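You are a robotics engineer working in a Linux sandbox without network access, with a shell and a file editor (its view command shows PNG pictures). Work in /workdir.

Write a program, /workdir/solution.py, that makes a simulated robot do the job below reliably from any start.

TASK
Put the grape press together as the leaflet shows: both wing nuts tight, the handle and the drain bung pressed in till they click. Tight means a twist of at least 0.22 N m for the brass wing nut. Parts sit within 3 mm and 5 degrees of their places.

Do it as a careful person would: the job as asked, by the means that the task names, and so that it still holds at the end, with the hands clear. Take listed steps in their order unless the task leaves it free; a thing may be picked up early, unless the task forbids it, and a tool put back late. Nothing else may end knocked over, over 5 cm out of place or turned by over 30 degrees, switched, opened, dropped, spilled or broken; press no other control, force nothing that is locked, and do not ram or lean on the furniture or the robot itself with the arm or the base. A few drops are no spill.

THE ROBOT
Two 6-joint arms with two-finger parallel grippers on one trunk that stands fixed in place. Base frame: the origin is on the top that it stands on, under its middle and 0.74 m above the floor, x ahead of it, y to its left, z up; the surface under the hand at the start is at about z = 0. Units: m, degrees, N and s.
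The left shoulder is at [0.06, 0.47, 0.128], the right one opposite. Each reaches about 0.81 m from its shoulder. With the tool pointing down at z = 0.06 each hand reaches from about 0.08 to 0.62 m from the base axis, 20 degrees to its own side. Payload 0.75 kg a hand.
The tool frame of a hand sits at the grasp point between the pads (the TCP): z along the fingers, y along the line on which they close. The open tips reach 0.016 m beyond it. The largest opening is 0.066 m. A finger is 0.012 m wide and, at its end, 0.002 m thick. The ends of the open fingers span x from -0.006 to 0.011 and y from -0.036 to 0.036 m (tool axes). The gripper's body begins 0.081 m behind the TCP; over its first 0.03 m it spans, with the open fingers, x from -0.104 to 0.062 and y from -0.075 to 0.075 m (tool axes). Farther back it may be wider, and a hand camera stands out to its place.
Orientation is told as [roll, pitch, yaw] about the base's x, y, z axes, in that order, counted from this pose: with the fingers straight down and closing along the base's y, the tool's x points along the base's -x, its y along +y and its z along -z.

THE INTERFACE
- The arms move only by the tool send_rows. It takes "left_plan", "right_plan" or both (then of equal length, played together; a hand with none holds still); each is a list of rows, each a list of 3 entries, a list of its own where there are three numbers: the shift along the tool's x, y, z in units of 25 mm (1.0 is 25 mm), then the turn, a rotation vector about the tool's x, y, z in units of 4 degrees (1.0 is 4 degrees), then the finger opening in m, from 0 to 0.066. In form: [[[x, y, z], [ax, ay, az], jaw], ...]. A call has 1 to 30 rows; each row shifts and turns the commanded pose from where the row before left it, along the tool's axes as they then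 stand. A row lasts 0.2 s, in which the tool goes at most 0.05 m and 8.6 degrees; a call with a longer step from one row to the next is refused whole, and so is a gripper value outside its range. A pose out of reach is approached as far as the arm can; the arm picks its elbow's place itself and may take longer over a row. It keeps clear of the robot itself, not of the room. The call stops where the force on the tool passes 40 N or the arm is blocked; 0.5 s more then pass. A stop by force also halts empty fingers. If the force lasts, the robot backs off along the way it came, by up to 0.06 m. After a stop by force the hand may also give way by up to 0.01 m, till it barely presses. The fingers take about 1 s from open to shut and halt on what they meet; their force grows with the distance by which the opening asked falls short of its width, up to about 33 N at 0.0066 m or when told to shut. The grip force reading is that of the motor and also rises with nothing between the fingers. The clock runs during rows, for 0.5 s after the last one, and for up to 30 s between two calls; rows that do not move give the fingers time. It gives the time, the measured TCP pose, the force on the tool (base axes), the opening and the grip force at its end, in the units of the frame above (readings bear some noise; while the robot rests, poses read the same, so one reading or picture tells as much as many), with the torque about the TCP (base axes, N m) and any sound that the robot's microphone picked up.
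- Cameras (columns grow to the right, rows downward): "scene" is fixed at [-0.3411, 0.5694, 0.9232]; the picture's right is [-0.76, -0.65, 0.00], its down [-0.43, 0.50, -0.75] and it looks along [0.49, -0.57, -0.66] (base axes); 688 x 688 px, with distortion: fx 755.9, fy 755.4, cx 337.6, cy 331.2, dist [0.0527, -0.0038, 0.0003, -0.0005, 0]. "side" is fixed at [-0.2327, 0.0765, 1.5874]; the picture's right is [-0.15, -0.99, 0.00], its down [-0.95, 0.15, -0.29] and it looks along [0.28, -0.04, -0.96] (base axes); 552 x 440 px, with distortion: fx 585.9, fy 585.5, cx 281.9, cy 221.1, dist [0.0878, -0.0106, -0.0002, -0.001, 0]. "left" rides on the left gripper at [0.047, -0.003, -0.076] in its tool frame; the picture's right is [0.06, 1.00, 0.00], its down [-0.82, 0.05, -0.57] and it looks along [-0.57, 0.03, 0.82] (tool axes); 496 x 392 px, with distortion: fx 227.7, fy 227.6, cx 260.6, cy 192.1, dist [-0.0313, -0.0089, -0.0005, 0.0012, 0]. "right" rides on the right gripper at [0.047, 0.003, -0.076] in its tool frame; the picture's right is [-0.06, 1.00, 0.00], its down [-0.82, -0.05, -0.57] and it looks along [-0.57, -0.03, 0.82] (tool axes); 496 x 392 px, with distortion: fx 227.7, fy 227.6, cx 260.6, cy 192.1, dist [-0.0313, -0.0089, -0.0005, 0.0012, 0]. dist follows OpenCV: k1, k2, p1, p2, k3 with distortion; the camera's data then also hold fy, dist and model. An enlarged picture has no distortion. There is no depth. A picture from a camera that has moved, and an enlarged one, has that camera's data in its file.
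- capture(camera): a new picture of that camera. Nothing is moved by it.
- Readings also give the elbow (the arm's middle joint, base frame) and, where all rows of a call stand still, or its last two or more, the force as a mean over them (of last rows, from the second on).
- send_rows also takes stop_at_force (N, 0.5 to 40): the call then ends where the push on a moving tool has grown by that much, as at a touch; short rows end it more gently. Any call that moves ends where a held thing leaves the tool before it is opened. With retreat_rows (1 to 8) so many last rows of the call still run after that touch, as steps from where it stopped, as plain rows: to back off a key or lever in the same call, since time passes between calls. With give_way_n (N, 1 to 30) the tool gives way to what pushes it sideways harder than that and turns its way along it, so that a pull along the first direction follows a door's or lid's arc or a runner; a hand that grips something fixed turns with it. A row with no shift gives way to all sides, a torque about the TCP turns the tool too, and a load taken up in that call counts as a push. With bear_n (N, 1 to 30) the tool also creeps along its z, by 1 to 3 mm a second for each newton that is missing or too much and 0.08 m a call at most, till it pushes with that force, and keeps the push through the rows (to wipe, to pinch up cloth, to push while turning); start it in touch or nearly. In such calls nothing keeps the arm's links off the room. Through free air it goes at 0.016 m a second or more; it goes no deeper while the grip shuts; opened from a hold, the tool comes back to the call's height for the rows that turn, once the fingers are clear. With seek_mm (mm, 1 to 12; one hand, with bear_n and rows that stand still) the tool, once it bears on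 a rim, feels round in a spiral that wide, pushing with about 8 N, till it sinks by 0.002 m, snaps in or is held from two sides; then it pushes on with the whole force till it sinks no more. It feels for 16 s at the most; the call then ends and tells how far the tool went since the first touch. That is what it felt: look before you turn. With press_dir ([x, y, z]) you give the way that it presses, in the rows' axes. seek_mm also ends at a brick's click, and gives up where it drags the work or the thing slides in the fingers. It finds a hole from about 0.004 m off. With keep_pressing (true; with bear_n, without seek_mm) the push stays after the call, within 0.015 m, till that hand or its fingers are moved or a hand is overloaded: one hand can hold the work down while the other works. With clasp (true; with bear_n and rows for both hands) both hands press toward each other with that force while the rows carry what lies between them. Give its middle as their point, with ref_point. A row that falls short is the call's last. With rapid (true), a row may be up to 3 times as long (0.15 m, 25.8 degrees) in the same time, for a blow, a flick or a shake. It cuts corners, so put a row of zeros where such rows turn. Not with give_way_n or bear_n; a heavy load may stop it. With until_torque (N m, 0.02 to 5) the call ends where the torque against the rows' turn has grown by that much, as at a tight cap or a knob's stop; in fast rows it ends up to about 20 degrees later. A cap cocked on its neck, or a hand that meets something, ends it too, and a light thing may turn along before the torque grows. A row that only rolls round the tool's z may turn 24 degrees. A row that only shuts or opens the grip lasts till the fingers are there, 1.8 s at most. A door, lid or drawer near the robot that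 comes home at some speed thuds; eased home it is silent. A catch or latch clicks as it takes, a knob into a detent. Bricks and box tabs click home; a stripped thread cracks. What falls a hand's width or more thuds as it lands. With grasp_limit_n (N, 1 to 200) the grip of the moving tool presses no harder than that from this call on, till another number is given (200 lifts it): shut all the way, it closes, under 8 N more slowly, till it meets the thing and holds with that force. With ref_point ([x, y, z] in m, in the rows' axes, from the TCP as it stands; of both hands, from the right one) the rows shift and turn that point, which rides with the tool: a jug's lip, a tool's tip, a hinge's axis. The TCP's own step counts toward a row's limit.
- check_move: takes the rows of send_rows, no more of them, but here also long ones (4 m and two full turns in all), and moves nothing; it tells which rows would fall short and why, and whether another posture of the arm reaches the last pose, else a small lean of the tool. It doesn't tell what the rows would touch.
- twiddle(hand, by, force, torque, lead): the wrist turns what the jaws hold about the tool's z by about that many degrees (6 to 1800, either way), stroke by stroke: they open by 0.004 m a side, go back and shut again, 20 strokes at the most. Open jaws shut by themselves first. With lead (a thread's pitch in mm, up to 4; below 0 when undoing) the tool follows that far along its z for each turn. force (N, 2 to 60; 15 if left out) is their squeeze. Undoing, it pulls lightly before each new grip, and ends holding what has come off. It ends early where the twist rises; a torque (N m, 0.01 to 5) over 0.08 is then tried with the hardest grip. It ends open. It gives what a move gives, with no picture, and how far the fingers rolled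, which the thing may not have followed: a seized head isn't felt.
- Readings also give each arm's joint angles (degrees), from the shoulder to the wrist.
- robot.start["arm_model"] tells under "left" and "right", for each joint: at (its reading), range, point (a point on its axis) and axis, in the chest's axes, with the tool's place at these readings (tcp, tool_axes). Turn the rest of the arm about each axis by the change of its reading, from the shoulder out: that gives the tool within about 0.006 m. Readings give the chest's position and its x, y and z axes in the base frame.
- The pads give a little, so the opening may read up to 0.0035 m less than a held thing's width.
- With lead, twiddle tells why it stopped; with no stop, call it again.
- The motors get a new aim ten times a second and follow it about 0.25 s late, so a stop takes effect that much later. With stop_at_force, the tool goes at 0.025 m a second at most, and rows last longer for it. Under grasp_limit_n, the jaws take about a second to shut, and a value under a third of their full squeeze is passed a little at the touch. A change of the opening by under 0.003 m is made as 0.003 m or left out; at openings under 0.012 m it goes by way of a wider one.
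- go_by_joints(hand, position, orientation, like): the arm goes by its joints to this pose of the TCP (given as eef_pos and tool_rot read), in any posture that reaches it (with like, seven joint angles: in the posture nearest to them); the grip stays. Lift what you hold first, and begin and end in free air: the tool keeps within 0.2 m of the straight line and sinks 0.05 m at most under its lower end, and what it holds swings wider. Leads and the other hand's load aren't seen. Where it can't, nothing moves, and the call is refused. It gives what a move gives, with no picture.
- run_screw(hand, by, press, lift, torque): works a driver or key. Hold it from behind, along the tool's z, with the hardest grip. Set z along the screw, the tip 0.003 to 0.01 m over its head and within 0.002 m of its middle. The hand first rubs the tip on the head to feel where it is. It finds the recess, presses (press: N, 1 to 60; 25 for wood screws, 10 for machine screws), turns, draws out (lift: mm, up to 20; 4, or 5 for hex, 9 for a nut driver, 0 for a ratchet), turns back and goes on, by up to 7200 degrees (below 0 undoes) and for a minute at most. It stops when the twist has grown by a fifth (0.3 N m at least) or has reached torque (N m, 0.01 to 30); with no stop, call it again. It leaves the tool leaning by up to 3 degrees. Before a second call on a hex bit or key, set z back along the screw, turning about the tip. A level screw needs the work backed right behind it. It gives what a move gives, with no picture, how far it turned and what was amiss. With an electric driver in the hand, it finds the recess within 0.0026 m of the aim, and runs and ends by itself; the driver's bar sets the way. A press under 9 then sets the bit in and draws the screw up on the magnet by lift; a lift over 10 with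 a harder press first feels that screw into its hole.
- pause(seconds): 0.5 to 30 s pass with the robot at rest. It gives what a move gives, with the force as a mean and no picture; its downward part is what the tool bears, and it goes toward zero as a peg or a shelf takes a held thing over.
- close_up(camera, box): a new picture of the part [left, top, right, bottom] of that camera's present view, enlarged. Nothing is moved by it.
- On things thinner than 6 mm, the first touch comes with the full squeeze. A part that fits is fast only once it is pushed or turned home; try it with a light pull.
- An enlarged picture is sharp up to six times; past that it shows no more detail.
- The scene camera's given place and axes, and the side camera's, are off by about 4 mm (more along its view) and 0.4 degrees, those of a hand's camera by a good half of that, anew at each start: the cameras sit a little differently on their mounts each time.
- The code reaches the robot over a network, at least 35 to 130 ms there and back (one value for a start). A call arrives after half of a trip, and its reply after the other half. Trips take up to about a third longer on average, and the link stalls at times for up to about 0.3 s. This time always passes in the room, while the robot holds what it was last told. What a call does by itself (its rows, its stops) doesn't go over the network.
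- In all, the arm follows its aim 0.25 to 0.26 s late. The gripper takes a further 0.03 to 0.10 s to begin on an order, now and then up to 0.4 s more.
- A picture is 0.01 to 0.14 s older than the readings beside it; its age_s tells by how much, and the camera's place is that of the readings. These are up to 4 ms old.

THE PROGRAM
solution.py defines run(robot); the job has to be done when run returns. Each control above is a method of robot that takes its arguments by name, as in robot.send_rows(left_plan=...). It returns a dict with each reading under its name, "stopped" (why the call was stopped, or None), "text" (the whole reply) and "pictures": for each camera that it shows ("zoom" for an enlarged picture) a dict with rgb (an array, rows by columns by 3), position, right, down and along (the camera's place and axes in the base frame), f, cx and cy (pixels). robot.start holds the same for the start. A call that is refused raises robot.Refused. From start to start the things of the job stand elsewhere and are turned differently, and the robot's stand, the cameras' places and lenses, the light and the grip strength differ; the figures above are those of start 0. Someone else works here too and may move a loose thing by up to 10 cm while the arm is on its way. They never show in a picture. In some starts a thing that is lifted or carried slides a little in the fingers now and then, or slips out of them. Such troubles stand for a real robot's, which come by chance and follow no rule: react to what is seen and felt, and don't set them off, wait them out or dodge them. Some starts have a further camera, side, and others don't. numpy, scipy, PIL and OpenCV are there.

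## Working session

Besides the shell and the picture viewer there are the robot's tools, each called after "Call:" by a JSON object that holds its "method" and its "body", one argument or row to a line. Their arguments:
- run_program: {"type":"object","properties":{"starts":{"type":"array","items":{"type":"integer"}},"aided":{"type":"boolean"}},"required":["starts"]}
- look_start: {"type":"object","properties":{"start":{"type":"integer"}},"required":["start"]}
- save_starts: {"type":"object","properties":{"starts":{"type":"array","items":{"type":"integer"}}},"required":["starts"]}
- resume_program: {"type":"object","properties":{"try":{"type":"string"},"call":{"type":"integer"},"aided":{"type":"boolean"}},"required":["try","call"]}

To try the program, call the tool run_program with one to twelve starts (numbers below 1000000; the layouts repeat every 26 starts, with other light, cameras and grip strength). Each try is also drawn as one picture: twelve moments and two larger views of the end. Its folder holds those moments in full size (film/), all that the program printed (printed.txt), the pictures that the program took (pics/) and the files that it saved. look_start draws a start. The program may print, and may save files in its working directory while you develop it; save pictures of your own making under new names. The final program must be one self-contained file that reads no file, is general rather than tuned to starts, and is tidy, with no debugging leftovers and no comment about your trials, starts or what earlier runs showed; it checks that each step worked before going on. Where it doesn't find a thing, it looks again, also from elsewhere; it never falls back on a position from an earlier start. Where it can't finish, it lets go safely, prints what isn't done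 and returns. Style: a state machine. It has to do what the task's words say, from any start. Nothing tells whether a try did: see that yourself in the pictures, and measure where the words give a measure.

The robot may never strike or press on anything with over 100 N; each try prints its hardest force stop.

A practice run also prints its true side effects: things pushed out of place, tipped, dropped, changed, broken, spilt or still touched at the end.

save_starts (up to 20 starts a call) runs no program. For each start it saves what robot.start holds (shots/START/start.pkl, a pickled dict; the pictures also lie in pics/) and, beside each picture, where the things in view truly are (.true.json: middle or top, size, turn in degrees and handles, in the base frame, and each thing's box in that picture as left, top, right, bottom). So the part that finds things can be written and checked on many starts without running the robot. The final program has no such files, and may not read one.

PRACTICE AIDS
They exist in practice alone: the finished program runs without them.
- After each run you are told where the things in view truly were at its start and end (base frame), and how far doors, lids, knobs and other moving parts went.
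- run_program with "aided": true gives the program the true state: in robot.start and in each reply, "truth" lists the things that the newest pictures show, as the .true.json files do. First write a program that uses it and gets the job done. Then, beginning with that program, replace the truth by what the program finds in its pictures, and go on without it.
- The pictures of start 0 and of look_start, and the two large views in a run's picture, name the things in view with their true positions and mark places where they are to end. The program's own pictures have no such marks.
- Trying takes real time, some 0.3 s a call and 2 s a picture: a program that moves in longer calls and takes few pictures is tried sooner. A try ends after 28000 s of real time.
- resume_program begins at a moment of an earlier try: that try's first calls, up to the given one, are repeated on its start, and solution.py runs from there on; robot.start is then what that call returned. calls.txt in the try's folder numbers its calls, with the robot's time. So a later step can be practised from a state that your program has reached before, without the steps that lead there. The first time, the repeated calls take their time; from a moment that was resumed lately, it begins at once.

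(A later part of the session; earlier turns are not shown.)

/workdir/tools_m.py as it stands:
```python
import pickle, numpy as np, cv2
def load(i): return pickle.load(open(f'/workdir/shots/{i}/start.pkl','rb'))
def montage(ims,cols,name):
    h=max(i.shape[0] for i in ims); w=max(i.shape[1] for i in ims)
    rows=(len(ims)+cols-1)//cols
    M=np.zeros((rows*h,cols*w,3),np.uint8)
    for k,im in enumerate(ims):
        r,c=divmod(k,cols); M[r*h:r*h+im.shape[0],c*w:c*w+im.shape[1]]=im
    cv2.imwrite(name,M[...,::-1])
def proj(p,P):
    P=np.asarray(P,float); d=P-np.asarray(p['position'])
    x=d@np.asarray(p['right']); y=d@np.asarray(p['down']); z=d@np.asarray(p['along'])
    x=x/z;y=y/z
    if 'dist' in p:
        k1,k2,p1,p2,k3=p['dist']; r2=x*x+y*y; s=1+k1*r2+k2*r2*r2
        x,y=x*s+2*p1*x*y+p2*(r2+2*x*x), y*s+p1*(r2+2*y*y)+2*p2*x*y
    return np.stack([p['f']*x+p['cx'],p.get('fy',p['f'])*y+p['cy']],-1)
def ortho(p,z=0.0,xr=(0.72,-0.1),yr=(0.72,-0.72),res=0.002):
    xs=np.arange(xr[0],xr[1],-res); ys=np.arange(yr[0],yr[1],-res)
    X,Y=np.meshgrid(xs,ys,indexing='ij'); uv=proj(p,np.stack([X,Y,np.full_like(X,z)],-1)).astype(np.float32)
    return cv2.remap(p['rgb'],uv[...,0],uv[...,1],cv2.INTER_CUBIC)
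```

```bash
cd /workdir; cat src/e_arm.py; cat hooks.py 2>/dev/null | head -120; cat sb lg
```

```text
# ---------------------------------------------------------------- the arms

UPPER_ARM, FOREARM, WRIST = np.array([0.05955, 0, 0.3]), 0.3, 0.1997
JOINT_MIN = np.array([-171, -100, 22, -171, -101, -171]) * DEG
JOINT_MAX = np.array([171, 66, 170, 171, 122, 171]) * DEG
FINGERS_DOWN = np.diag([-1.0, 1.0, -1.0])
OPEN = 0.066
ROW_TIME = 0.2

LINK_MASSES = np.array([0.79, 0.32, 0.41, 0.115, 0.6])
SAG = np.array([0, 0.2, 0.1, 0.9, 0.8, 0]) * DEG           # per N m of the arm's own weight
GIVE = np.array([0.42, 0.42, 0.25, 1.5, 1.5, 2.0]) * DEG   # per N m of load
PLAY = np.array([0.22, 0.52, 0.25, 0.25, 0.28, 0.38]) * DEG
PLAY_GROWTH = np.array([0, 0.1, 0.08, 0, 0, 0]) * DEG      # per N m
CREEP = np.array([0.1, 0.14, 0.12, 0.2, 0.15, 0.22]) * DEG  # per second, at full play

FINGER_SECTIONS = [(16, -4, 8.5, 0, 2), (-46, -23, 28, 3.5, 22), (-53, -25, 30.5, 4, 23), (-60, -24, 27, 4.5, 23),
                   (-81, -14, 18, 5, 23)]
FINGERS = [in_mm(hull([(x, side * y, z) for z, x0, x1, y0, y1 in FINGER_SECTIONS
                       for x in (x0, x1) for y in (y0, y1)], BLACK)) for side in (1, -1)]


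def finger_edges():
    """The edges at which the open fingers stand out against the bench in their own camera."""
    corners = np.array([(-12.3, 2.3, -25), (-0.9, 0, 16), (9, 0, 16), (9, 1.3, 16), (17.2, 13.6, -20)]) * MM + Y * OPEN / 2
    edges = np.array([(1, 0), (2, 1), (4, 3), (5, 6), (6, 7), (8, 9)])
    return Mesh(np.vstack([corners, corners * (1, -1, 1)]), [], STEEL, edges, np.tile(-UP, (6, 2, 1)),
                np.ones(6, bool), np.full(6, STEEL))


def least_bend(mass):
    """The elbow angle below which the joints' friction reads as a force that comes near to stopping the arm."""
    return (60 + 70 * mass) * DEG


def shoulder_torque(q, mass):
    """The torque in N m that holds the arm up with a load."""
    slope = q[1] + q[2]
    elbow, forearm = UPPER_ARM[0] * math.cos(q[1]) + UPPER_ARM[2] * math.sin(q[1]), FOREARM * math.sin(slope)
    hand = math.cos(slope) * math.cos(q[3]) * math.sin(q[4]) + math.sin(slope) * math.cos(q[4])
    return 9.81 * (1.982 * elbow + 1.167 * forearm + 0.0712 * hand + 1.75 * mass * (elbow + forearm + 0.21 * hand))


class Stopped(Exception):
    """A move was cut short."""


def angles_of(R):
    return Rotation.from_matrix(R @ FINGERS_DOWN).as_euler("xyz", degrees=True).tolist()


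class Arm:
    """One arm: its kinematics, its calibration, and moves that make up for sag and friction.

    Joint vectors are true angles, that is readings plus the calibrated offsets.
    """

    def __init__(self, robot, hand):
        self.robot, self.hand = robot, hand
        self.side = 1 if hand == "left" else -1
        self.shoulder = np.add(robot.start["chest position"], robot.start["arm_model"][hand]["point"][1])
        self.offsets, self.mount_error = np.zeros(6), np.zeros(6)
        self.bias, self.more_play = np.zeros(6), np.zeros(6)
        self.jaw, self.load, self.push, self.aim = OPEN, None, None, None
        self.clicked, self.adrift, self.daring = False, True, 13 * DEG
        self.read(robot.start)
        self.lens = self.nominal_mount = self.white = None

    # kinematics

    def chain(self, q):
        """The tool's pose, and a point on and the direction of each joint's axis."""
        R1 = rot_z(q[0])
        elbow = self.shoulder + R1 @ rot_y(q[1]) @ UPPER_ARM
        R3 = R1 @ rot_y(q[1] + q[2])
        wrist = elbow + R3[:, 2] * FOREARM
        R4 = R3 @ rot_z(q[3])
        R6 = R4 @ rot_y(q[4]) @ rot_z(q[5])
        return (pose(wrist + R6[:, 2] * WRIST, R6), np.array([self.shoulder, self.shoulder, elbow, wrist, wrist, wrist]),
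                np.array([UP, R1[:, 1], R1[:, 1], R3[:, 2], R4[:, 1], R6[:, 2]]))

    def forward(self, q):
        return self.chain(q)[0]

    def jacobian(self, q, point=None):
        T, points, axes = self.chain(q)
        return np.vstack([np.cross(axes, (T[:3, 3] if point is None else point) - points).T, axes.T])

    def postures(self, T):
        """The joint vectors within the limits that put the tool at T."""
        d = T[:3, 3] - T[:3, 2] * WRIST - self.shoulder
        upper, kink = norm(UPPER_ARM), math.atan2(UPPER_ARM[0], UPPER_ARM[2])
        cosine = (d @ d - upper ** 2 - FOREARM ** 2) / (2 * upper * FOREARM)
        if abs(cosine) > 1:
            return []
        bend, waist = math.acos(cosine), math.atan2(d[1], d[0])
        lean = (math.atan2(math.hypot(d[0], d[1]), d[2]) - kink
                - math.atan2(FOREARM * math.sin(bend), upper + FOREARM * cosine))
        M = (rot_z(waist) @ rot_y(lean + bend + kink)).T @ T[:3, :3]
        roll, pitch, spin = math.atan2(M[1, 2], M[0, 2]), math.acos(min(1.0, M[2, 2])), math.atan2(M[2, 1], -M[2, 0])
        both = [np.array([waist, lean, bend + kink, *w])
                for w in ((roll, pitch, spin), (wrap(roll + math.pi), -pitch, wrap(spin + math.pi)))]
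        return [q for q in both if self.allows(q)]

    def allows(self, q):
        return bool(np.all((q - self.offsets >= JOINT_MIN) & (q - self.offsets <= JOINT_MAX)))

    def strain(self, q, mass=0.0):
        """How awkward a posture is: stretched, overloaded, folded, near a limit, or with a straight or twisted wrist."""
        margin = np.minimum(q - self.offsets - JOINT_MIN, JOINT_MAX - q + self.offsets).min()
        excess = np.array([(least_bend(mass) - q[2]) / DEG / (13 - 12 * mass), (shoulder_torque(q, mass) - 9.6) / 0.5,
                           (q[2] / DEG - 138) / 12, (12 - margin / DEG) / 6, (28 - abs(q[4]) / DEG) / 12,
                           (abs(q[3]) / DEG - 50) / 70])
        return float((np.maximum(excess, 0) ** 2).sum())

    def posture_near(self, T, q, within=40 * DEG):
        return next((p for p in self.postures(T) if np.abs(p - q).max() < within), None)

    def solve(self, T, q, weight=1e-3):
        """The joint vector near q that suits the pose T best."""
        start, scale = q, np.array([1, 1, 1, 0.1, 0.1, 0.1])
        for _ in range(4):
            J = self.jacobian(q) * scale[:, None]
            q = q + np.linalg.solve(J.T @ J + weight ** 2 * np.eye(6),
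                                    J.T @ (offset(self.forward(q), T) * scale) + weight ** 2 * (start - q))
        return q

    def straight(self, q, T, step=0.01):
        """Joint vectors along the straight line from q to the pose T, or None where there are none."""
        start = self.forward(q)
        way = offset(start, T)
        count = max(1, math.ceil(max(norm(way[:3]) / step, norm(way[3:]) / (5 * DEG))))
        path = [q]
        for k in range(1, count + 1):
            path.append(self.posture_near(nudged(start, way * k / count), path[-1], 25 * DEG))
            if path[-1] is None:
                return None
        return path

    # readings

    def read(self, reply):
        angles = np.radians(reply[self.hand + "_joint angles"])[[0, 1, 3, 4, 5, 6]]
        angles[[0, 3, 5]] *= -self.side
        R = Rotation.from_euler("xyz", reply[self.hand + "_tool_rot"], degrees=True).as_matrix() @ FINGERS_DOWN
        self.reading = self.solve(pose(reply[self.hand + "_eef_pos"], R), angles, 0.1)
        self.width = reply[self.hand + "_width"]
        self.force = np.array(reply[self.hand + "_force"])
        self.reply = reply
        self.clicked |= any(line.startswith("heard") and ("snap" in line or "click" in line) for line in reply["text"].splitlines())

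    @property
    def q(self):
        return self.reading + self.offsets

    @property
    def tool(self):
        return self.forward(self.q)

    @property
    def mass(self):
        return self.load[0] if self.load else 0.0

    @property
    def mount(self):
        return nudged(self.nominal_mount, self.mount_error)

    def camera(self, reading):
        return self.forward(reading + self.offsets) @ self.mount

    def read_mount(self):
        self.read(self.robot.pause(seconds=3.0))
        self.lens = Picture(self.robot.capture(camera=self.hand)["pictures"][self.hand])
        self.nominal_mount = inverse(self.forward(self.reading)) @ self.lens.camera

    def photo(self, box=None):
        """A new picture of the hand camera, or an enlarged part of it."""
        if box is None:
            data = self.robot.capture(camera=self.hand)["pictures"][self.hand]
        else:
            data = self.robot.close_up(camera=self.hand, box=[int(v) for v in box])["pictures"]["zoom"]
        picture = Picture(data, white=self.white)
        self.reading = self.solve(picture.camera @ inverse(self.nominal_mount), self.reading, 0.01)
        picture.arm, picture.reading, picture.width = self, self.reading, self.width
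        return picture

    def fingers(self, T, width):
        return [(mesh, T @ pose((0, side * width / 2, 0))) for mesh, side in zip(FINGERS, (1, -1))]

    # moves

    def command(self, q, drag):
        """The joint command that holds the arm at q; drag, from -1 to 1, is the friction to be overcome."""
        T, points, axes = self.chain(q)
        shoulder, elbow, wrist = points[0], points[2], points[3]
        centres = np.array([shoulder + 0.68 * (elbow - shoulder), elbow + 0.35 * (wrist - elbow),
                            elbow + 0.83 * (wrist - elbow), wrist + 0.045 * T[:3, 2], wrist + 0.11 * T[:3, 2]])
        levers = np.cross(axes, UP) * 9.81
        carried = np.triu(np.ones((6, 6)))[:, 1:] * LINK_MASSES
        own = np.einsum("jk,jki,ji->j", carried, centres[None] - points[:, None], levers)
        load = np.zeros(6)
        if self.load is not None:
            mass, centre = self.load
            load = mass * np.einsum("ji,ji->j", place(T, centre) - points, levers)
        if self.push is not None:
            force, point = self.push
            load = load - np.cross(axes, place(T, point) - points) @ force
        play = PLAY + PLAY_GROWTH * np.abs(own + load) + self.more_play
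        command = q - self.offsets - SAG * own - GIVE * load + self.bias + drag * play
        return np.clip(command, JOINT_MIN - 2 * DEG, JOINT_MAX + 2 * DEG)

    def go_by_joints(self, command):
        like = np.insert(np.degrees(command) * (-self.side, 1, 1, -self.side, 1, -self.side), 2, 0)
        aim = self.forward(command)
        self.read(self.robot.go_by_joints(hand=self.hand, position=aim[:3, 3].tolist(),
                                          orientation=angles_of(aim[:3, :3]), like=like.tolist()))
        self.aim, self.adrift = aim, bool(self.reply["stopped"])

    def take_aim(self):
        """Sets the commanded pose outright, so that later rows start from a known one."""
        self.aim, self.adrift = self.forward(self.reading), True
        with contextlib.suppress(self.robot.Refused):
            self.go_by_joints(self.command(self.q, 0))

    def paced(self, path, speed):
        """The path cut into one joint vector per row, easing in and out."""
        path = np.array(path)
        poses = [self.forward(q) for q in path]
        cost = [max(norm(d[:3]) / 0.036, norm(d[3:]) / (7.4 * DEG), np.abs(b - a).max() / (10 * DEG))
                for a, b, d in zip(path, path[1:], map(offset, poses, poses[1:]))]
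        speed = np.broadcast_to(speed, len(path))
        at = np.r_[0, np.cumsum(cost / np.minimum(speed[1:], speed[:-1]))]
        count = math.ceil(at[-1] + 0.9) if at[-1] > 0.5 else 1
        steps = np.ones(count)
        steps[[0, -1]] = 0.5
        marks = np.r_[0, np.cumsum(steps)] / steps.sum() * at[-1]
        return np.stack([np.interp(marks, at, column) for column in path.T], 1)

    def stretched(self, bend):
        return bend < least_bend(self.mass) - self.daring

    def stepped(self, marks):
        """Where the arm is stretched, lets shoulder and elbow take turns, so that their friction does not add up."""
        out = [marks[0]]
        for first in range(0, len(marks) - 1, 3):
            stretch = marks[first:first + 4]
            a, b = stretch[0], stretch[-1]
            if not self.stretched(min(a[2], b[2])) or (b[1] - a[1]) * (b[2] - a[2]) >= 0:
                out += list(stretch[1:])
                continue
            middle, corner = (a + b) / 2, (a + b) / 2
            corner[1:3] = np.minimum(a, b)[1:3]
            corner = self.solve(shifted(self.forward(middle), self.chain(corner)[1][3] - self.chain(middle)[1][3]), corner)
            out += [a + s * (corner - a) for s in (0, 0.25, 0.75, 1, 1, 1)] + [corner + s * (b - corner) for s in (0.25, 0.75, 1, 1)]
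        return np.array(out)

    def play(self, rows, aim, **options):
        """Sends rows that end at the pose `aim`, and tells why they were stopped, if they were.

        A stop or a pose out of reach shifts the commanded pose, so that is then set anew.
        """
        self.read(self.robot.send_rows(**{self.hand + "_plan": rows}, **options))
        self.aim, stopped = aim, self.reply["stopped"]
        if stopped or "out of reach" in self.reply["text"]:
            self.take_aim()
            return stopped or "out of reach"
        return None

    def send(self, aims, **options):
        if self.adrift:
            self.take_aim()
        marks = [self.aim]
        for aim in aims:
            before, way = marks[-1], offset(marks[-1], aim)
            count = max(1, math.ceil(max(norm(way[:3]) / 0.049, norm(way[3:]) / (8.5 * DEG))))
            marks += [nudged(before, way * (k + 1) / count) for k in range(count)]
        steps = [inverse(a) @ b for a, b in zip(marks, marks[1:])]
        rows = [[(step[:3, 3] / 0.025).tolist(), (turn_vector(step[:3, :3]) / (4 * DEG)).tolist(), self.jaw] for step in steps]
        for first in range(0, len(rows), 30):
            stopped = self.play(rows[first:first + 30], marks[min(first + 30, len(rows))], **options)
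            if stopped:
                if "force" in stopped and self.q[2] < least_bend(self.mass) + 5 * DEG:
                    self.daring = max(self.daring - 9 * DEG, -5 * DEG)
                raise Stopped(stopped)

    def follow(self, path, speed=1.0, **options):
        """Moves along the joint vectors of a path and comes to rest at its end."""
        self.track(self.stepped(self.paced(path, speed)), **options)

    def sway_to(self, T, point, sway, twist=0.0, turning=0.13, rows=28, period=7):
        """A short move to T, during which a point in the tool's axes swings by `sway` and twists to and fro.

        The direction of the swing turns, so that the point crosses its middle from all sides.
        """
        J = self.jacobian(self.q, place(self.tool, point))[[0, 1, 2, 5]] * np.array([1, 1, 0.5, 0.1])[:, None]
        share = J.T * np.array([1, 0.002, 0.5, 1, 1, 1])[:, None]
        phase = np.arange(rows + 1) * 2 * math.pi / period
        size = np.interp(np.linspace(0, 1, rows + 1), [0, 0.1, 0.85, 1], [0, 0.7, 1.2, 0])
        way = np.sin(phase) * np.exp(1j * (turning * phase + np.random.uniform(0, 6.3)))
        wanted = size * np.array([sway * way.real, sway * way.imag, 0 * phase, 0.1 * twist * np.sin(0.62 * phase)])
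        swaying = share @ np.linalg.solve(J @ share + 1e-4 * np.eye(4), wanted)
        self.track(self.solve(T, self.q) + swaying.T, learn=False, sinking=True, relax=False)

    def track(self, marks, learn=True, relax=True, sinking=False, **options):
        """Plays one joint vector per row."""
        marks = np.vstack([marks[:1], marks, marks[-1:]])
        steps = np.vstack([np.zeros(6), np.diff(marks, axis=0), np.zeros(6)])
        drags = np.clip((steps[:-2] + 1.01 * steps[1:-1] + steps[2:]) / (3 * ROW_TIME * CREEP), -1, 1)
        if sinking:
            drags[:, 1] = 1
        else:
            taking_turns = self.stretched(marks[1:, 2]) & (drags[:, 1] * drags[:, 2] < 0.01)
            drags[taking_turns, 1:3] = np.clip(drags[taking_turns, 1:3].sum(1, keepdims=True), -1, 1)
        aims = [self.forward(self.command(q, drag)) for q, drag in zip(marks[1:], drags)]
        if relax:
            aims.append(self.forward(self.command(marks[-1], 0)))
        self.send(aims, **options)
        miss = marks[-1] - self.q
        if learn and np.abs(miss).max() < 1.5 * DEG:
            miss = np.clip(miss, -0.6 * DEG, 0.6 * DEG) * (np.abs(drags[-1]) > 0.5)
            self.bias = np.clip(self.bias + 0.35 * miss, -0.7 * DEG, 0.7 * DEG)
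            self.more_play = np.clip(self.more_play + 0.35 * miss * np.sign(drags[-1]), -0.6 * PLAY, PLAY)

    def settle(self, T, points=((0, 0, 0),), tolerance=0.5 * MM, tries=3, height=0.4):
        """Small moves until points, given in the tool's axes, lie where the pose T puts them; height counts less."""
        for attempt in range(tries + 1):
            miss = np.linalg.norm((place(self.tool, points) - place(T, points)) * (1, 1, height), axis=1).max()
            if miss < tolerance or attempt == tries:
                return miss
            self.follow([self.q, self.solve(T, self.q)], 0.3)

    def roll(self, angle, step, **options):
        """Turns the tool about its own z axis; tells whether that ended early."""
        count = math.ceil(abs(angle) / step - 1e-6)
        row = [[0, 0, 0], [0, 0, angle / count / (4 * DEG)], self.jaw]
        return self.play([row] * count, self.aim @ pose(R=rot_z(angle)), **options)

    @property
    def twist(self):
        """The torque that works against a turn of the tool about its z axis."""
        return -float(np.dot(self.reply[self.hand + "_ft_torque"], self.forward(self.reading)[:3, 2]))

    def set_jaw(self, width, **options):
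        self.jaw = float(np.clip(width, 0, OPEN))
        self.send([self.aim], **options)

# ---- dev hooks
import pickle,time,sys,types,io,os,traceback,glob
np.set_printoptions(precision=2,suppress=True,linewidth=220)
class DEV: f=None; calls=0; t=0; n=0; pics=True; first=0
def f6(v): return '[%s|%s]'%(' '.join('%.1f'%x for x in v[:3]*1e3),' '.join('%.1f'%x for x in v[3:]/DEG))
def LOG(*a):
    if DEV.f: print('%d %.0f'%(DEV.calls,DEV.t),*[('%.2f'%x if isinstance(x,float) else x) for x in a],file=DEV.f,flush=True)
def raw(p): return dict(rgb=p.rgb,f=p.f[0],fy=p.f[1],cx=p.centre[0],cy=p.centre[1],camera=p.camera,hand=p.arm.hand if p.arm else None,reading=p.reading,width=p.width,white=p.white,**({} if p.dist is None else dict(dist=p.dist)))
def SHOW(tag,view,*placed):
    if not (DEV.f and DEV.pics): return
    pic=view.picture; im=(255*(pic.rgb/255.)**.7).astype(np.uint8).copy()
    for (m,T),col in zip(placed,[(0,255,255),(0,255,0),(255,0,255)]*9):
        o=view.outline(m,T,spacing=4.)
        for u in np.round(view.pixels(T,o.points)).astype(int): cv2.circle(im,(int(u[0]),int(u[1])),0,col,-1)
    os.makedirs('v',exist_ok=True); name='v/%04d_%s'%(DEV.calls,tag.replace(' ','_'))
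    cv2.imwrite(name+'.jpg',im[...,::-1],[cv2.IMWRITE_JPEG_QUALITY,92])
    np.savez(name+'.npz',cam=inverse(view.to_camera),Ts=[T for m,T in placed],f=pic.f,c=pic.centre,dist=[] if pic.dist is None else pic.dist,white=pic.white,width=pic.width or 0,
             tool=pic.arm.forward(pic.reading+pic.arm.offsets) if pic.arm else np.eye(4),jpg=cv2.imencode('.jpg',pic.rgb,[cv2.IMWRITE_JPEG_QUALITY,97,cv2.IMWRITE_JPEG_SAMPLING_FACTOR,cv2.IMWRITE_JPEG_SAMPLING_FACTOR_444])[1])
class Proxy:
    def __init__(self,r): self.r=r; self.start=r.start; self.Refused=r.Refused
    def __getattr__(self,n):
        f=getattr(self.r,n)
        def g(**k):
            DEV.calls+=1; out=f(**k); DEV.t=out.get('t',DEV.t)
            txt=out.get('text','')
            snd=[l for l in txt.split('\n') if 'sound' in l.lower() or 'microphone' in l.lower() or 'heard' in l.lower()]
            if out.get('stopped') or snd or n in('twiddle',): LOG('!!',n,str(out.get('stopped')).replace('the force on the tool passed its limit at','F').replace('(the readings are from after the stop)','').replace('the commanded pose is now the measured one','cmd=meas')[:230],snd,[out[h+'_joint angles'][3] for h in HANDS], txt[:400].replace('\n',' / ') if n=='twiddle' else '')
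            odd=[l for l in txt.split('\n') if l and not l.startswith(('t:','left_','right_','chest','heard','stopped','stops so far')) and 'joints allow' not in l]
            if odd and n not in('capture','close_up'): LOG('??',n,[l[:260] for l in odd])
            return out
        return g
def _kinds(): return {n:v for n,v in globals().items() if isinstance(v,Kind)}
def SAVE(obj,tag):
    if not DEV.f: return
    K={id(v):('k',n) for n,v in _kinds().items()}
    for n,v in _kinds().items():
        K[id(v.mesh)]=('m',n)
        for i,g in enumerate(v.grips): K[id(g)]=('g',n,i)
    for i,v in enumerate(SEATS): K[id(v)]=('s',i)
    class P(pickle.Pickler):
        def persistent_id(s,o):
            if isinstance(o,Proxy): return ('r',0)
            if isinstance(o,type) and globals().get(o.__name__) is o and o.__module__==Kind.__module__: return ('c',o.__name__)
            return K.get(id(o))
    os.makedirs('s',exist_ok=True)
    f=os.path.abspath('s/%04d_%s.pkl'%(DEV.calls,tag.replace(' ','_')))
    P(open(f,'wb')).dump(obj); r=max((a.reply for a in obj.arms),key=lambda r:r['t'])
    open('states.txt','a').write('%s %.2f %.4f\n'%(os.path.basename(f),r['t'],r['left_eef_pos'][0]+r['right_eef_pos'][1]))
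def RESTORE(path,robot):
    class U(pickle.Unpickler):
        def persistent_load(s,p): return robot if p[0]=='r' else SEATS[p[1]] if p[0]=='s' else globals()[p[1]].grips[p[2]] if p[0]=='g' else globals()[p[1]].mesh if p[0]=='m' else globals()[p[1]]
    DEV.calls=int(os.path.basename(path)[:4])
    return U(open(path,'rb')).load()
def begin(robot):
    DEV.f=open('log.txt','w'); cv2.setNumThreads(1); return Proxy(robot)
def RESUME(robot):
    """the saved state whose time is nearest to robot.start's"""
    t=robot.start['t']; best=None
    for d0,l in [(os.path.dirname(p),l) for p in sorted(glob.glob('/workdir/runs/*/states.txt')) for l in open(p)]:
        f,tt,w=l.split(); f=d0+'/s/'+f
        d=abs(float(tt)-t)+100*abs(float(w)-robot.start['left_eef_pos'][0]-robot.start['right_eef_pos'][1])
        if os.path.exists(f) and (best is None or d<=best[0]): best=(d,f)
    LOG('resume',best); c=RESTORE(best[1],robot)
    for a in c.arms: a.robot=robot
    return c
def SNAP(c,tag):
    if not DEV.f: return
    os.makedirs('v',exist_ok=True); a=c.arm
    ims=[a.photo().rgb]+[c.fixed_photo(n).rgb for n in c.fixed_cameras[:1]]
    for k,im in enumerate(ims): cv2.imwrite('v/%04d_snap_%s%d.jpg'%(DEV.calls,tag,k),(255*(im/255.)**.7).astype(np.uint8)[...,::-1])
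    LOG('snap',tag,a.hand,a.tool[:3,3],'w',a.width*1e3)
def KEEP(c,thing,near):
    if not DEV.f: return
    r=[(a.reply,a.lens) for a in c.arms]; pics=c.pictures; c.pictures=[]; c.kept=[raw(p) for p in pics]
    for a in c.arms: a.reply={k:v for k,v in a.reply.items() if k!='pictures'}
    SAVE(c,'search'); c.pictures=pics; c.kept=None
def drive(robot,seats=None,limit=4000):
    robot=begin(robot); c=Job(robot); t0=time.process_time()
    if seats: SEATS[:]=seats
    try:
        while c.state!='done' and DEV.t<limit:
            if c.state=='stop' and c.open_seats() and c.calibration:
                LOG('SKIP',c.seat.name); print('SKIP',c.seat.name); SAVE(c,'skip')
                if c.held: c.step()
                c.lost=[]; c.finished.append(c.open_seats()[0]); c.setbacks=0; c.state='choose'
            c.step()
    except Exception: LOG(traceback.format_exc()); print('CRASH',traceback.format_exc()[-150:])
    LOG('END',len(c.finished),'cpu',time.process_time()-t0); print('END',len(c.finished),'t %.0f'%DEV.t)
#!/bin/bash
# sb RUN n_before [max] [width]: context of setbacks
grep -v '^  ' /workdir/runs/$1/log.txt | sed -e 's/ sd \[[^]]*\]//' -e 's/np.float64//g' | grep -B${2:-4} -m${3:-3} SETBACK | cut -c1-${4:-170}
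#!/bin/bash
grep -v '^  ' /workdir/runs/$1/log.txt | sed -e 's/ sd \[[^]]*\]//' | cut -c1-${2:-110}
```

```bash
cd /workdir; for s in 52 56; do echo ==== $s; ./lg 044_start$s 150 | awk '/== eared hoop/{f=1} /== top hoop/{f=0} f' | head -60; done; ./lg 044_start52 150 | grep -c SETBACK
```

```text
==== 52
==== 56
323 613 == eared hoop left grip 4 2.50 [0.41 0.12 0.  ] [0.29 0.   0.12]
326 624 refit eared hoop [1.8 -0.7 0.3|-0.0 -0.5 0.2] 0.49 632 0.49
328 628 at [0.6 0.2 1.4|-0.0 -0.3 0.1] q [-38.94  22.77  98.69   0.67  57.81 131.38]
331 633 shut [-0.4 -0.1 -0.0|-0.0 0.1 0.1] 42.10 29.40
334 640 hold eared hoop [1.3 1.2 -2.5|-1.2 0.3 -0.3] 0.50 507 w 42.10
336 641 base [0.5 0.5 -0.2|0.0 -0.1 0.1] 0.56 360
338 644 over [0.0 -0.2 68.8|-0.0 -0.1 0.1]
339 646 gate [0.5 -0.3 -5.5|-0.1 0.0 0.0]
340 646 hold eared hoop [0.0 -0.0 0.3|0.3 -0.1 0.0] 0.46 501 w 42.10
340 646 hold eared hoop [0.0 -0.0 0.3|0.2 -0.0 0.0] 0.46 501 w 42.10
341 649 above 36 [1.0 -1.3 37.9|-0.1 -0.0 0.0]
342 651 gate [1.1 -0.8 1.2|-0.7 -0.4 0.1]
343 651 hold eared hoop [-0.4 0.0 0.7|0.6 -0.7 0.4] 0.48 490 w 42.10
343 651 hold eared hoop [-0.3 0.0 0.6|0.5 -0.7 0.4] 0.48 489 w 42.10
344 658 sway [-0.8 -0.4 -0.1|-0.1 0.3 0.2]
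345 658 hold eared hoop [1.1 0.1 -1.8|-1.0 0.7 -0.9] 0.50 481 w 42.10
345 658 hold eared hoop [1.0 0.0 -1.8|-0.9 0.7 -0.9] 0.50 484 w 42.10
346 665 sway [0.7 -2.3 -4.2|-0.1 0.3 0.4]
347 665 hold eared hoop [0.3 0.3 -1.2|-0.4 -0.1 -0.1] 0.49 482 w 42.10
347 665 hold eared hoop [0.3 0.2 -1.3|-0.5 -0.1 -0.1] 0.49 481 w 42.10
348 667 more [0.6 -2.7 -6.1|-0.4 0.1 0.3]
349 669 above 5 [0.6 -2.7 10.8|-0.7 -0.1 0.2]
350 671 gate [0.6 -2.7 -0.7|-0.7 -0.2 0.2]
351 671 hold eared hoop [-0.4 -0.2 0.7|0.7 -0.6 0.4] 0.48 465 w 42.10
351 671 hold eared hoop [-0.4 -0.2 0.7|0.7 -0.6 0.4] 0.48 467 w 42.10
352 674 more [0.1 -2.5 -8.2|-0.2 0.1 -0.0]
356 678 refit eared hoop [0.0 0.2 5.9|4.9 -1.1 0.4] 0.38 498 0.39 0.39 0.39 0.38 0.31 0.28 0.18
356 678 seated [0.0 0.2 5.9|4.9 -1.1 0.4] high 15.27 False
356 678 SETBACK press eared hoop no way to press the eared hoop []
360 683 snap recover left [0.29 0.09 0.22] w 59.10
360 683 SETBACK press eared hoop no way to press the eared hoop []
364 686 snap recover left [0.29 0.09 0.26] w 65.90
364 686 SETBACK press eared hoop no way to press the eared hoop []
368 692 snap recover left [0.29 0.09 0.3 ] w 65.90
368 692 share [('r', 0, 99)]
368 692 SETBACK choose eared hoop no way to fit the eared hoop []
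372 696 snap recover left [0.29 0.09 0.31] w 65.90
372 696 share [('r', 0, 99)]
372 696 SETBACK choose eared hoop no way to fit the eared hoop []
375 698 snap recover left [0.29 0.09 0.31] w 65.90
375 698 share [('r', 0, 99)]
375 698 SETBACK choose eared hoop no way to fit the eared hoop []
378 699 snap recover left [0.29 0.09 0.31] w 65.90
378 699 share [('r', 0, 99)]
378 699 SETBACK choose eared hoop no way to fit the eared hoop []
381 700 snap recover left [0.29 0.09 0.31] w 65.90
381 700 share [('r', 0, 99)]
381 700 SETBACK choose eared hoop no way to fit the eared hoop []
384 702 snap recover left [0.29 0.09 0.31] w 65.90
384 702 share [('r', 0, 99)]
384 702 SETBACK choose eared hoop no way to fit the eared hoop []
387 703 snap recover left [0.29 0.09 0.31] w 65.90
387 703 share [('r', 0, 99)]
387 703 SETBACK choose eared hoop no way to fit the eared hoop []
390 704 snap recover left [0.29 0.09 0.31] w 65.90
390 704 share [('r', 0, 99)]
390 704 SETBACK choose eared hoop no way to fit the eared hoop []
393 706 snap recover left [0.29 0.09 0.31] w 65.90
393 706 share [('r', 0, 99)]
393 706 SETBACK choose eared hoop no way to fit the eared hoop []
26
```

```bash
cd /workdir; for s in 52 53 56 57 58 61 64 68; do echo "== $s: $(grep END runs/044_start$s/log.txt) $(grep SKIP runs/044_start$s/log.txt | tr '\n' ';')"; done
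```

```text
== 52: 887 1866 END 20 cpu 421.72 447 1037 SKIP eared hoop;885 1859 SKIP bung;
== 53: 1035 1861 END 20 cpu 186.91 553 959 SKIP eared hoop;1032 1852 SKIP bung;
== 56: 994 2057 END 20 cpu 1527.56 399 708 SKIP eared hoop;715 1259 SKIP left wing nut;992 2051 SKIP bung;
== 57: 885 1638 END 20 cpu 147.89 659 1201 SKIP left wing nut;
== 58: 910 1725 END 20 cpu 153.36 899 1697 SKIP bung;
== 61: 1059 1952 END 20 cpu 188.90 575 1029 SKIP eared hoop;1057 1948 SKIP bung;
== 64: 1418 2597 END 20 cpu 402.01 139 244 SKIP stave 1;590 1103 SKIP eared hoop;879 1627 SKIP beam;985 1881 SKIP left wing nut;1351 2499 SKIP handle;1416 2590 SKIP bung;
== 68: 1189 2406 END 20 cpu 426.53 1179 2360 SKIP bung;
```

```bash
cd /workdir; ./lg 044_start52 170 | grep -B8 -A6 -m2 'SETBACK.*hoop'; echo; ./lg 044_start64 170 | grep -B3 -A2 -m2 'SETBACK.*eared'; ls runs/044_start56/v | awk -F_ '$1>=352 && $1<=368'; cat mv.py; cat dev.py | head -80
```

```text
395 837 base [0.6 -0.5 0.8|-0.0 -0.0 -0.0] 0.49 166
398 841 over [0.4 -0.9 20.5|-0.2 -0.0 -0.1]
399 843 gate [-0.3 0.6 -5.6|0.0 -0.1 0.1]
400 845 down [0.1 1.1 -1.3|0.3 -0.0 0.1]
404 849 refit stave [0.8 1.0 -0.1|0.6 0.2 0.0] 0.66 409
404 849 seated [0.8 1.0 -0.1|0.6 0.2 0.0] high 0.06 False
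404 849 share [('l', 0, 99)]
404 849 == relay eared hoop left grip 0 0.21 [0.43 0.05 0.  ] [0.49 0.39 0.  ]
404 849 SETBACK take eared hoop no free path for the eared hoop []
408 862 snap recover right [ 0.36 -0.11  0.21] w 28.80
408 862 share [('l', 0, 99)]
408 862 == relay eared hoop left grip 4 1.29 [0.43 0.05 0.  ] [0.49 0.39 0.  ]
408 862 SETBACK take eared hoop no free path for the eared hoop []
412 877 snap recover right [ 0.36 -0.11  0.25] w 36.80
412 877 share [('l', 0, 99)]
412 877 == relay eared hoop left grip 5 2.53 [0.43 0.05 0.  ] [0.52 0.39 0.  ]
412 877 SETBACK take eared hoop no free path for the eared hoop []
416 890 snap recover right [ 0.36 -0.11  0.26] w 44.80
416 890 share [('r', 0, 99)]

376 705 seated [-0.3 -0.4 -0.2|0.1 0.2 0.3] high -0.21 False
376 705 share [('l', 0, np.float64(4.4))]
376 705 == eared hoop left grip 3 4.42 [0.41 0.08 0.  ] [ 0.3  -0.1   0.12]
376 705 SETBACK take eared hoop no free path for the eared hoop []
380 713 snap recover right [ 0.35 -0.12  0.21] w 28.80
380 713 share [('l', 0, np.float64(6.8))]
380 713 == eared hoop left grip 2 6.77 [0.41 0.08 0.  ] [ 0.3  -0.1   0.12]
380 713 SETBACK take eared hoop no free path for the eared hoop []
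384 723 snap recover right [ 0.35 -0.13  0.25] w 36.80
384 723 share [('l', 0, np.float64(8.4))]
0356_refit_eared_hoop.jpg
0356_refit_eared_hoop.npz
0360_snap_recover0.jpg
0360_snap_recover1.jpg
0364_snap_recover0.jpg
0364_snap_recover1.jpg
0368_snap_recover0.jpg
0368_snap_recover1.jpg
import sys,glob,cv2,numpy as np
from tools_m import montage
# mv.py run cols size pattern...
run=sys.argv[1]; cols=int(sys.argv[2]); size=int(sys.argv[3]); fs=[]
for p in sys.argv[4:]: fs+=sorted(glob.glob(f'/workdir/runs/{run}/v/{p}*.jpg'))
ims=[]
for f in fs:
    im=cv2.imread(f)[...,::-1]; k=size/im.shape[1]; im=cv2.resize(im,None,fx=k,fy=k,interpolation=cv2.INTER_AREA if k<1 else cv2.INTER_CUBIC).copy()
    cv2.putText(im,f.split('/')[-3][:3]+'.'+f.split('/')[-3][9:]+' '+f.split('/')[-1][:-4],(3,12),0,.42,(0,0,255),1); ims.append(im)
montage(ims,cols,'/workdir/tmp/a.png'); print(len(ims))
from core import *
from tools_m import montage, load
import pickle
np.set_printoptions(precision=2,suppress=True,linewidth=200)
def overlay(pic,placed,scale=1,blockers=(),gamma=0.75,spacing=3.,crop=None):
    """placed: (mesh, T in camera)"""
    im=(255*(pic.rgb/255.)**gamma).astype(np.uint8)
    if scale!=1: im=cv2.resize(im,None,fx=scale,fy=scale,interpolation=cv2.INTER_CUBIC)
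    tri=triangles_in_view(list(placed)+list(blockers)); al=[]
    for m,T in placed:
        o=Outline(pic,m,T,tri,spacing=spacing/scale,limit=4000)
        uv=(pic.pixels(place(T,o.points))+.5)*scale-.5; al.append(uv)
        for u in np.round(uv).astype(int): cv2.circle(im,(int(u[0]),int(u[1])),0,(0,255,255),-1)
    if crop is not None:
        al=np.vstack(al)
        if len(al):
            lo=np.maximum(al.min(0)-crop,0).astype(int); hi=(al.max(0)+crop).astype(int); im=im[lo[1]:hi[1],lo[0]:hi[0]]
    return im
def fitsize(im,s): 
    k=s/max(im.shape[:2]); return cv2.resize(im,None,fx=k,fy=k,interpolation=cv2.INTER_AREA if k<1 else cv2.INTER_CUBIC)
def fit_dims(maker,d,free,views,sig=(12,8,5,3,2,1.5,1,1),verbose=True,dsig=5.):
    """views: list of [picture, T_world_obj(list), prior sigma(6)]; pose nudge per view"""
    d=dict(d); d0=dict(d); X=[np.zeros(6) for v in views]; nf=len(free)
    for sg in sig:
        m=maker(d); dm=[(maker({**d,k:d[k]+0.05}).corners-m.corners)/0.05 for k in free]
        rows=[]
        for i,(pic,T,pr) in enumerate(views):
            Ci=inverse(pic.camera); Tc=Ci@nudged(T,X[i]); o=Outline(pic,m,Tc,triangles_in_view([(m,Tc)]),limit=1500)
            if len(o)==0: continue
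            uv=pic.pixels(place(Tc,o.points)); c,w=edge_candidates(pic,o,uv,int(max(3,2.5*sg)))
            J=np.zeros((len(o),nf+6*len(views)))
            for k in range(nf):
                e=m.edges[o.edge]; dp=dm[k][e[:,0]]*(1-o.share[:,None])+dm[k][e[:,1]]*o.share[:,None]
                J[:,k]=((pic.pixels(place(Tc,o.points+dp*0.01))-uv)*o.normal).sum(1)/0.01
            for k in range(6):
                v=X[i].copy(); v[k]+=1e-5
                J[:,nf+6*i+k]=((pic.pixels(place(Ci@nudged(T,v),o.points))-uv)*o.normal).sum(1)/1e-5
            rows.append((J,c,w))
        J,c,w=(np.concatenate(a) for a in zip(*rows))
        P=np.r_[np.full(nf,1/dsig**2),np.concatenate([1/np.array(v[2])**2 for v in views])]; x0=np.r_[[d[k]-d0[k] for k in free],np.concatenate(X)]
        dx=np.zeros(len(P))
        for it in range(8):
            r=c-(J@dx)[:,None]; p=w*np.exp(-.5*(r/sg)**2); p/=p.sum(1,keepdims=True)+0.15; W=p.sum(1); t=(p*c).sum(1)
            H=J.T@(J*W[:,None])/(4*sg**2)+np.diag(P); dx=np.linalg.solve(H,J.T@t/(4*sg**2)-P*x0)
        for k,n in enumerate(free): d[n]+=dx[k]
        for i in range(len(views)): X[i]+=dx[nf+6*i:nf+6*i+6]
    sd=np.sqrt(np.diag(np.linalg.inv(H)))
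    if verbose: print(', '.join(f'{n}={d[n]:.1f}({sd[k]:.1f})' for k,n in enumerate(free)),' inl %.2f'%W.mean())
    return d,[nudged(v[1],x) for v,x in zip(views,X)]
class Fake:
    def __init__(self,start): self.start=start
def survey_cell(s):
    import glob
    d=pickle.load(open(glob.glob(f'/workdir/runs/012_start{s}/survey.pkl')[0],'rb'))
    c=Cell(Fake(d['start']))
    for a,m,v in zip(c.arms,d['mounts'],d['x'][:24].reshape(2,12)): a.nominal_mount=m; a.offsets=v[:6]; a.mount_error=v[6:]
    c.calibration=Calibration(c.arms,d['base'])
    c.pictures=[unraw(r,c) for r in d['pics']]
    return c
def unraw(r,c):
    p=Picture(r,r['camera'])
    if r['hand']: p.arm=c.arms[HANDS.index(r['hand'])]; p.reading=r['reading']; p.width=r['width']
    return p
def bright(rgb,g=.7): return (255*(rgb/255.)**g).astype(np.uint8)
def found_cell(s):
    import os
    f=f'/workdir/tmp/things_{s}.pkl'
    if not os.path.exists(f):
        c=survey_cell(s); c.find_things()
        pickle.dump((c.robot.start,[(a.nominal_mount,a.offsets,a.mount_error) for a in c.arms],[([n for n,v in globals().items() if v is t.kind and n.isupper()][0],t.T) for t in c.things]),open(f,'wb'))
    st,A,th=pickle.load(open(f,'rb')); c=Job(Fake(st))
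    for a,v in zip(c.arms,A): a.nominal_mount,a.offsets,a.mount_error=v
    c.things=[Thing(globals()[n],T) for n,T in th]; c.base=c.things[0]; c.calibration=Calibration(c.arms,c.base.T)
    return c
LAY=[2,3,5,6,7,9,12,14,16,19,22,23]
def shot(f):
    z=np.load(f); d=dict(rgb=cv2.imdecode(z['jpg'],1),f=z['f'][0],fy=z['f'][1],cx=z['c'][0],cy=z['c'][1])
    if len(z['dist']): d['dist']=z['dist']
    p=Picture(d,z['cam'],z['white']); p.width=float(z['width']); p.tool=z['tool']; return p,z['Ts']
def shots(pat):
```

```bash
cd /workdir; for s in 53 57 58 61 68; do echo ==== $s; ./lg 044_start$s 130 | awk '/== eared hoop/{f=1} /== top hoop/{f=0} f' | grep -E '==|SETBACK|seated|more|press|!!|search' | head -24; done
```

```text
==== 53
388 702 == eared hoop left grip 4 2.54 [ 0.4   0.19 -0.  ] [0.3  0.   0.12]
402 733 !! send_rows stopped in row 4 (left hand): the held thing left the tool; cmd=meas [] [69.0, 88.6] 
403 734 SETBACK insert eared hoop stopped in row 4 (left hand): the held thing left the tool;  ['lower', 'settle', 'follow']
424 761 search eared hoop [] near [0.29 0.09 0.22]
430 774 press left 19 3.30 [-41.73   4.   124.04 -62.1   35.93  94.87]
432 779 SETBACK press eared hoop the eared hoop is not where it was ['refit_in_seat', 'refit']
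436 783 press left 19 3.30 [-41.73   4.   124.04 -62.1   35.93  94.87]
438 786 SETBACK press eared hoop the eared hoop is not where it was ['refit_in_seat', 'refit']
442 790 press left 19 3.30 [-41.73   4.   124.04 -62.1   35.93  94.87]
444 792 SETBACK press eared hoop the eared hoop is not where it was ['refit_in_seat', 'refit']
462 820 search eared hoop [(0.14, array([ 0.37, -0.18,  0.01]), array([-0.,  0.,  1.])), (0.13, array([ 0.41, -0.12,  0.01]), arra
465 827 press left 19 3.37 [-41.69   4.06 123.99 -62.14  36.02  94.9 ]
467 832 SETBACK press eared hoop the eared hoop is not where it was ['refit_in_seat', 'refit']
471 837 press left 19 3.37 [-41.69   4.06 123.99 -62.14  36.02  94.9 ]
473 839 SETBACK press eared hoop the eared hoop is not where it was ['refit_in_seat', 'refit']
477 844 press left 19 3.37 [-41.69   4.06 123.99 -62.14  36.02  94.9 ]
479 846 SETBACK press eared hoop the eared hoop is not where it was ['refit_in_seat', 'refit']
497 874 search eared hoop [] near [0.3  0.   0.07]
500 882 press left 19 3.32 [-41.73   3.97 123.99 -61.96  35.91  94.8 ]
502 887 SETBACK press eared hoop the eared hoop is not where it was ['refit_in_seat', 'refit']
506 891 press left 19 3.32 [-41.73   3.97 123.99 -61.96  35.91  94.8 ]
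508 893 SETBACK press eared hoop the eared hoop is not where it was ['refit_in_seat', 'refit']
512 898 press left 19 3.32 [-41.73   3.97 123.99 -61.96  35.91  94.8 ]
514 900 SETBACK press eared hoop the eared hoop is not where it was ['refit_in_seat', 'refit']
==== 57
324 604 == eared hoop left grip 3 4.18 [0.41 0.01 0.  ] [ 0.29 -0.1   0.12]
342 635 more [0.5 -0.8 -4.6|-0.2 -0.2 0.1]
354 654 seated [0.8 1.0 -0.5|-0.1 0.0 0.7] high -0.40 False
==== 58
336 662 == eared hoop right grip 5 3.61 [ 0.4   0.01 -0.  ] [ 0.29 -0.16  0.12]
361 717 more [-0.7 -0.5 -7.1|-0.3 -0.0 0.6]
368 725 seated [0.8 -0.2 1.4|1.4 -0.5 0.3] high 4.15 False
368 725 press left 19 4.62 [-57.21  23.76  94.39 -47.69  31.4   68.88]
382 752 seated [-1.0 -2.8 1.6|-0.7 0.1 -0.1] high 2.91 False
382 752 press right 18 2.41 [  18.29  -11.14  138.03   47.99   50.24 -101.19]
396 779 seated [-0.5 0.3 0.4|1.1 0.4 0.5] high 2.53 False
==== 61
351 657 == eared hoop left grip 0 2.46 [ 0.4  0.3 -0. ] [0.29 0.1  0.12]
360 678 SETBACK insert eared hoop the eared hoop has slipped ['has_slid', 'see_hold']
366 684 SETBACK insert eared hoop the eared hoop has slipped ['has_slid', 'see_hold']
372 690 SETBACK insert eared hoop the eared hoop has slipped ['has_slid', 'see_hold']
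384 711 == eared hoop left grip 4 2.60 [0.4  0.33 0.  ] [0.29 0.1  0.12]
399 736 SETBACK insert eared hoop the eared hoop has slipped ['lower', 'pass_gate', 'see_hold']
416 763 more [0.4 0.5 -0.1|-0.7 -0.7 -0.0]
425 780 SETBACK check eared hoop the eared hoop is not where it was ['refit_in_seat', 'refit']
429 785 press right 19 4.04 [ 52.97  16.2  108.3   60.29  29.84 -84.23]
432 796 SETBACK press eared hoop the eared hoop is not where it was ['refit_in_seat', 'refit']
436 800 press right 19 4.04 [ 52.97  16.2  108.3   60.29  29.84 -84.23]
438 803 SETBACK press eared hoop the eared hoop is not where it was ['refit_in_seat', 'refit']
457 832 search eared hoop [] near [0.29 0.1  0.07]
491 885 search eared hoop [(0.27, array([0.05, 0.43, 0.01]), array([-0., -0.,  1.])), (0.23, array([0.06, 0.55, 0.01]), array([-0.
506 923 SETBACK search eared hoop the eared hoop is not to be found []
525 945 search eared hoop [] near [0.29 0.1  0.07]
559 997 search eared hoop [(0.28, array([0.05, 0.43, 0.01]), array([-0., -0.,  1.])), (0.24, array([0.03, 0.63, 0.01]), array([-0.
571 1026 SETBACK search eared hoop the eared hoop is not to be found []
==== 68
608 1066 == eared hoop left grip 4 2.45 [0.4  0.25 0.  ] [0.3  0.1  0.12]
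635 1115 seated [1.1 -0.3 -1.3|0.3 -0.9 -0.2] high -0.18 False
```

```bash
cd /workdir; cat > mv2.py <<'E'
import sys,glob,cv2,numpy as np
from tools_m import montage
# mv2.py cols size run:prefix ...
cols=int(sys.argv[1]); size=int(sys.argv[2]); fs=[]
for p in sys.argv[3:]:
    run,p=p.split(':'); run=run.replace('.','_start'); fs+=sorted(glob.glob(f'/workdir/runs/{run}/v/{p}*.jpg'))
ims=[]
for f in fs:
    im=cv2.imread(f)[...,::-1]; k=size/im.shape[1]; im=cv2.resize(im,None,fx=k,fy=k,interpolation=cv2.INTER_AREA if k<1 else cv2.INTER_CUBIC).copy()
    cv2.putText(im,f.split('/')[-3][:3]+'.'+f.split('/')[-3][9:]+' '+f.split('/')[-1][:-4],(3,12),0,.42,(255,0,0),1); ims.append(im)
montage(ims,cols,'/workdir/tmp/a.png'); print(len(ims))
E
./py mv2.py 3 496 044.56:0356 044.56:0360_snap_recover0 044.53:0432 044.61:0360 044.61:0399 044.61:0425 044.61:0432 044.58:0368 044.58:0396; ./lg 044_start53 150 | awk '$1>=388 && $1<=433' | head -50
```

```text
9
388 702 refit stave [-0.3 -1.5 0.2|-0.5 0.2 0.4] 0.64 344
388 702 seated [-0.3 -1.5 0.2|-0.5 0.2 0.4] high 0.31 False
388 702 share [('l', 0, np.float64(2.5))]
388 702 == eared hoop left grip 4 2.54 [ 0.4   0.19 -0.  ] [0.3  0.   0.12]
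391 713 refit eared hoop [2.7 -1.3 0.8|-0.2 -0.6 0.4] 0.48 589 0.48
393 717 at [1.1 -0.7 -0.2|-0.1 0.1 0.1] q [-31.09  15.04 111.39   0.13  52.9  141.01]
396 722 shut [-0.0 -0.8 0.1|-0.1 -0.1 0.2] 42.00 32.60
399 730 hold eared hoop [1.5 0.9 7.1|1.2 -0.1 -0.7] 0.42 486 w 42.00
399 730 hold eared hoop [0.3 2.0 -5.6|-6.6 -6.5 -0.7] 0.32 455 w 42.00
401 731 base [0.7 -0.3 -0.9|0.1 -0.0 0.1] 0.55 304
402 733 !! send_rows stopped in row 4 (left hand): the held thing left the tool; cmd=meas [] [69.0, 88.6] 
403 734 SETBACK insert eared hoop stopped in row 4 (left hand): the held thing left the tool;  ['lower', 'settle', 'follow']
406 735 snap held left [0.29 0.09 0.22] w 0.00
410 738 snap recover left [0.29 0.09 0.26] w 8.10
424 761 search eared hoop [] near [0.29 0.09 0.22]
426 764 refit eared hoop [-0.8 -0.4 0.5|-0.0 0.2 0.3] 0.00 700 0.01
429 770 refit eared hoop [-0.4 1.7 0.6|1.7 0.2 0.1] 0.43 498 0.43
430 774 press left 19 3.30 [-41.73   4.   124.04 -62.1   35.93  94.87]
432 779 refit eared hoop [1.5 -1.7 0.3|-2.3 0.0 0.0] 0.27 588 0.26 0.27 0.27 0.12 0.09 0.05 0.00
432 779 SETBACK press eared hoop the eared hoop is not where it was ['refit_in_seat', 'refit']
```

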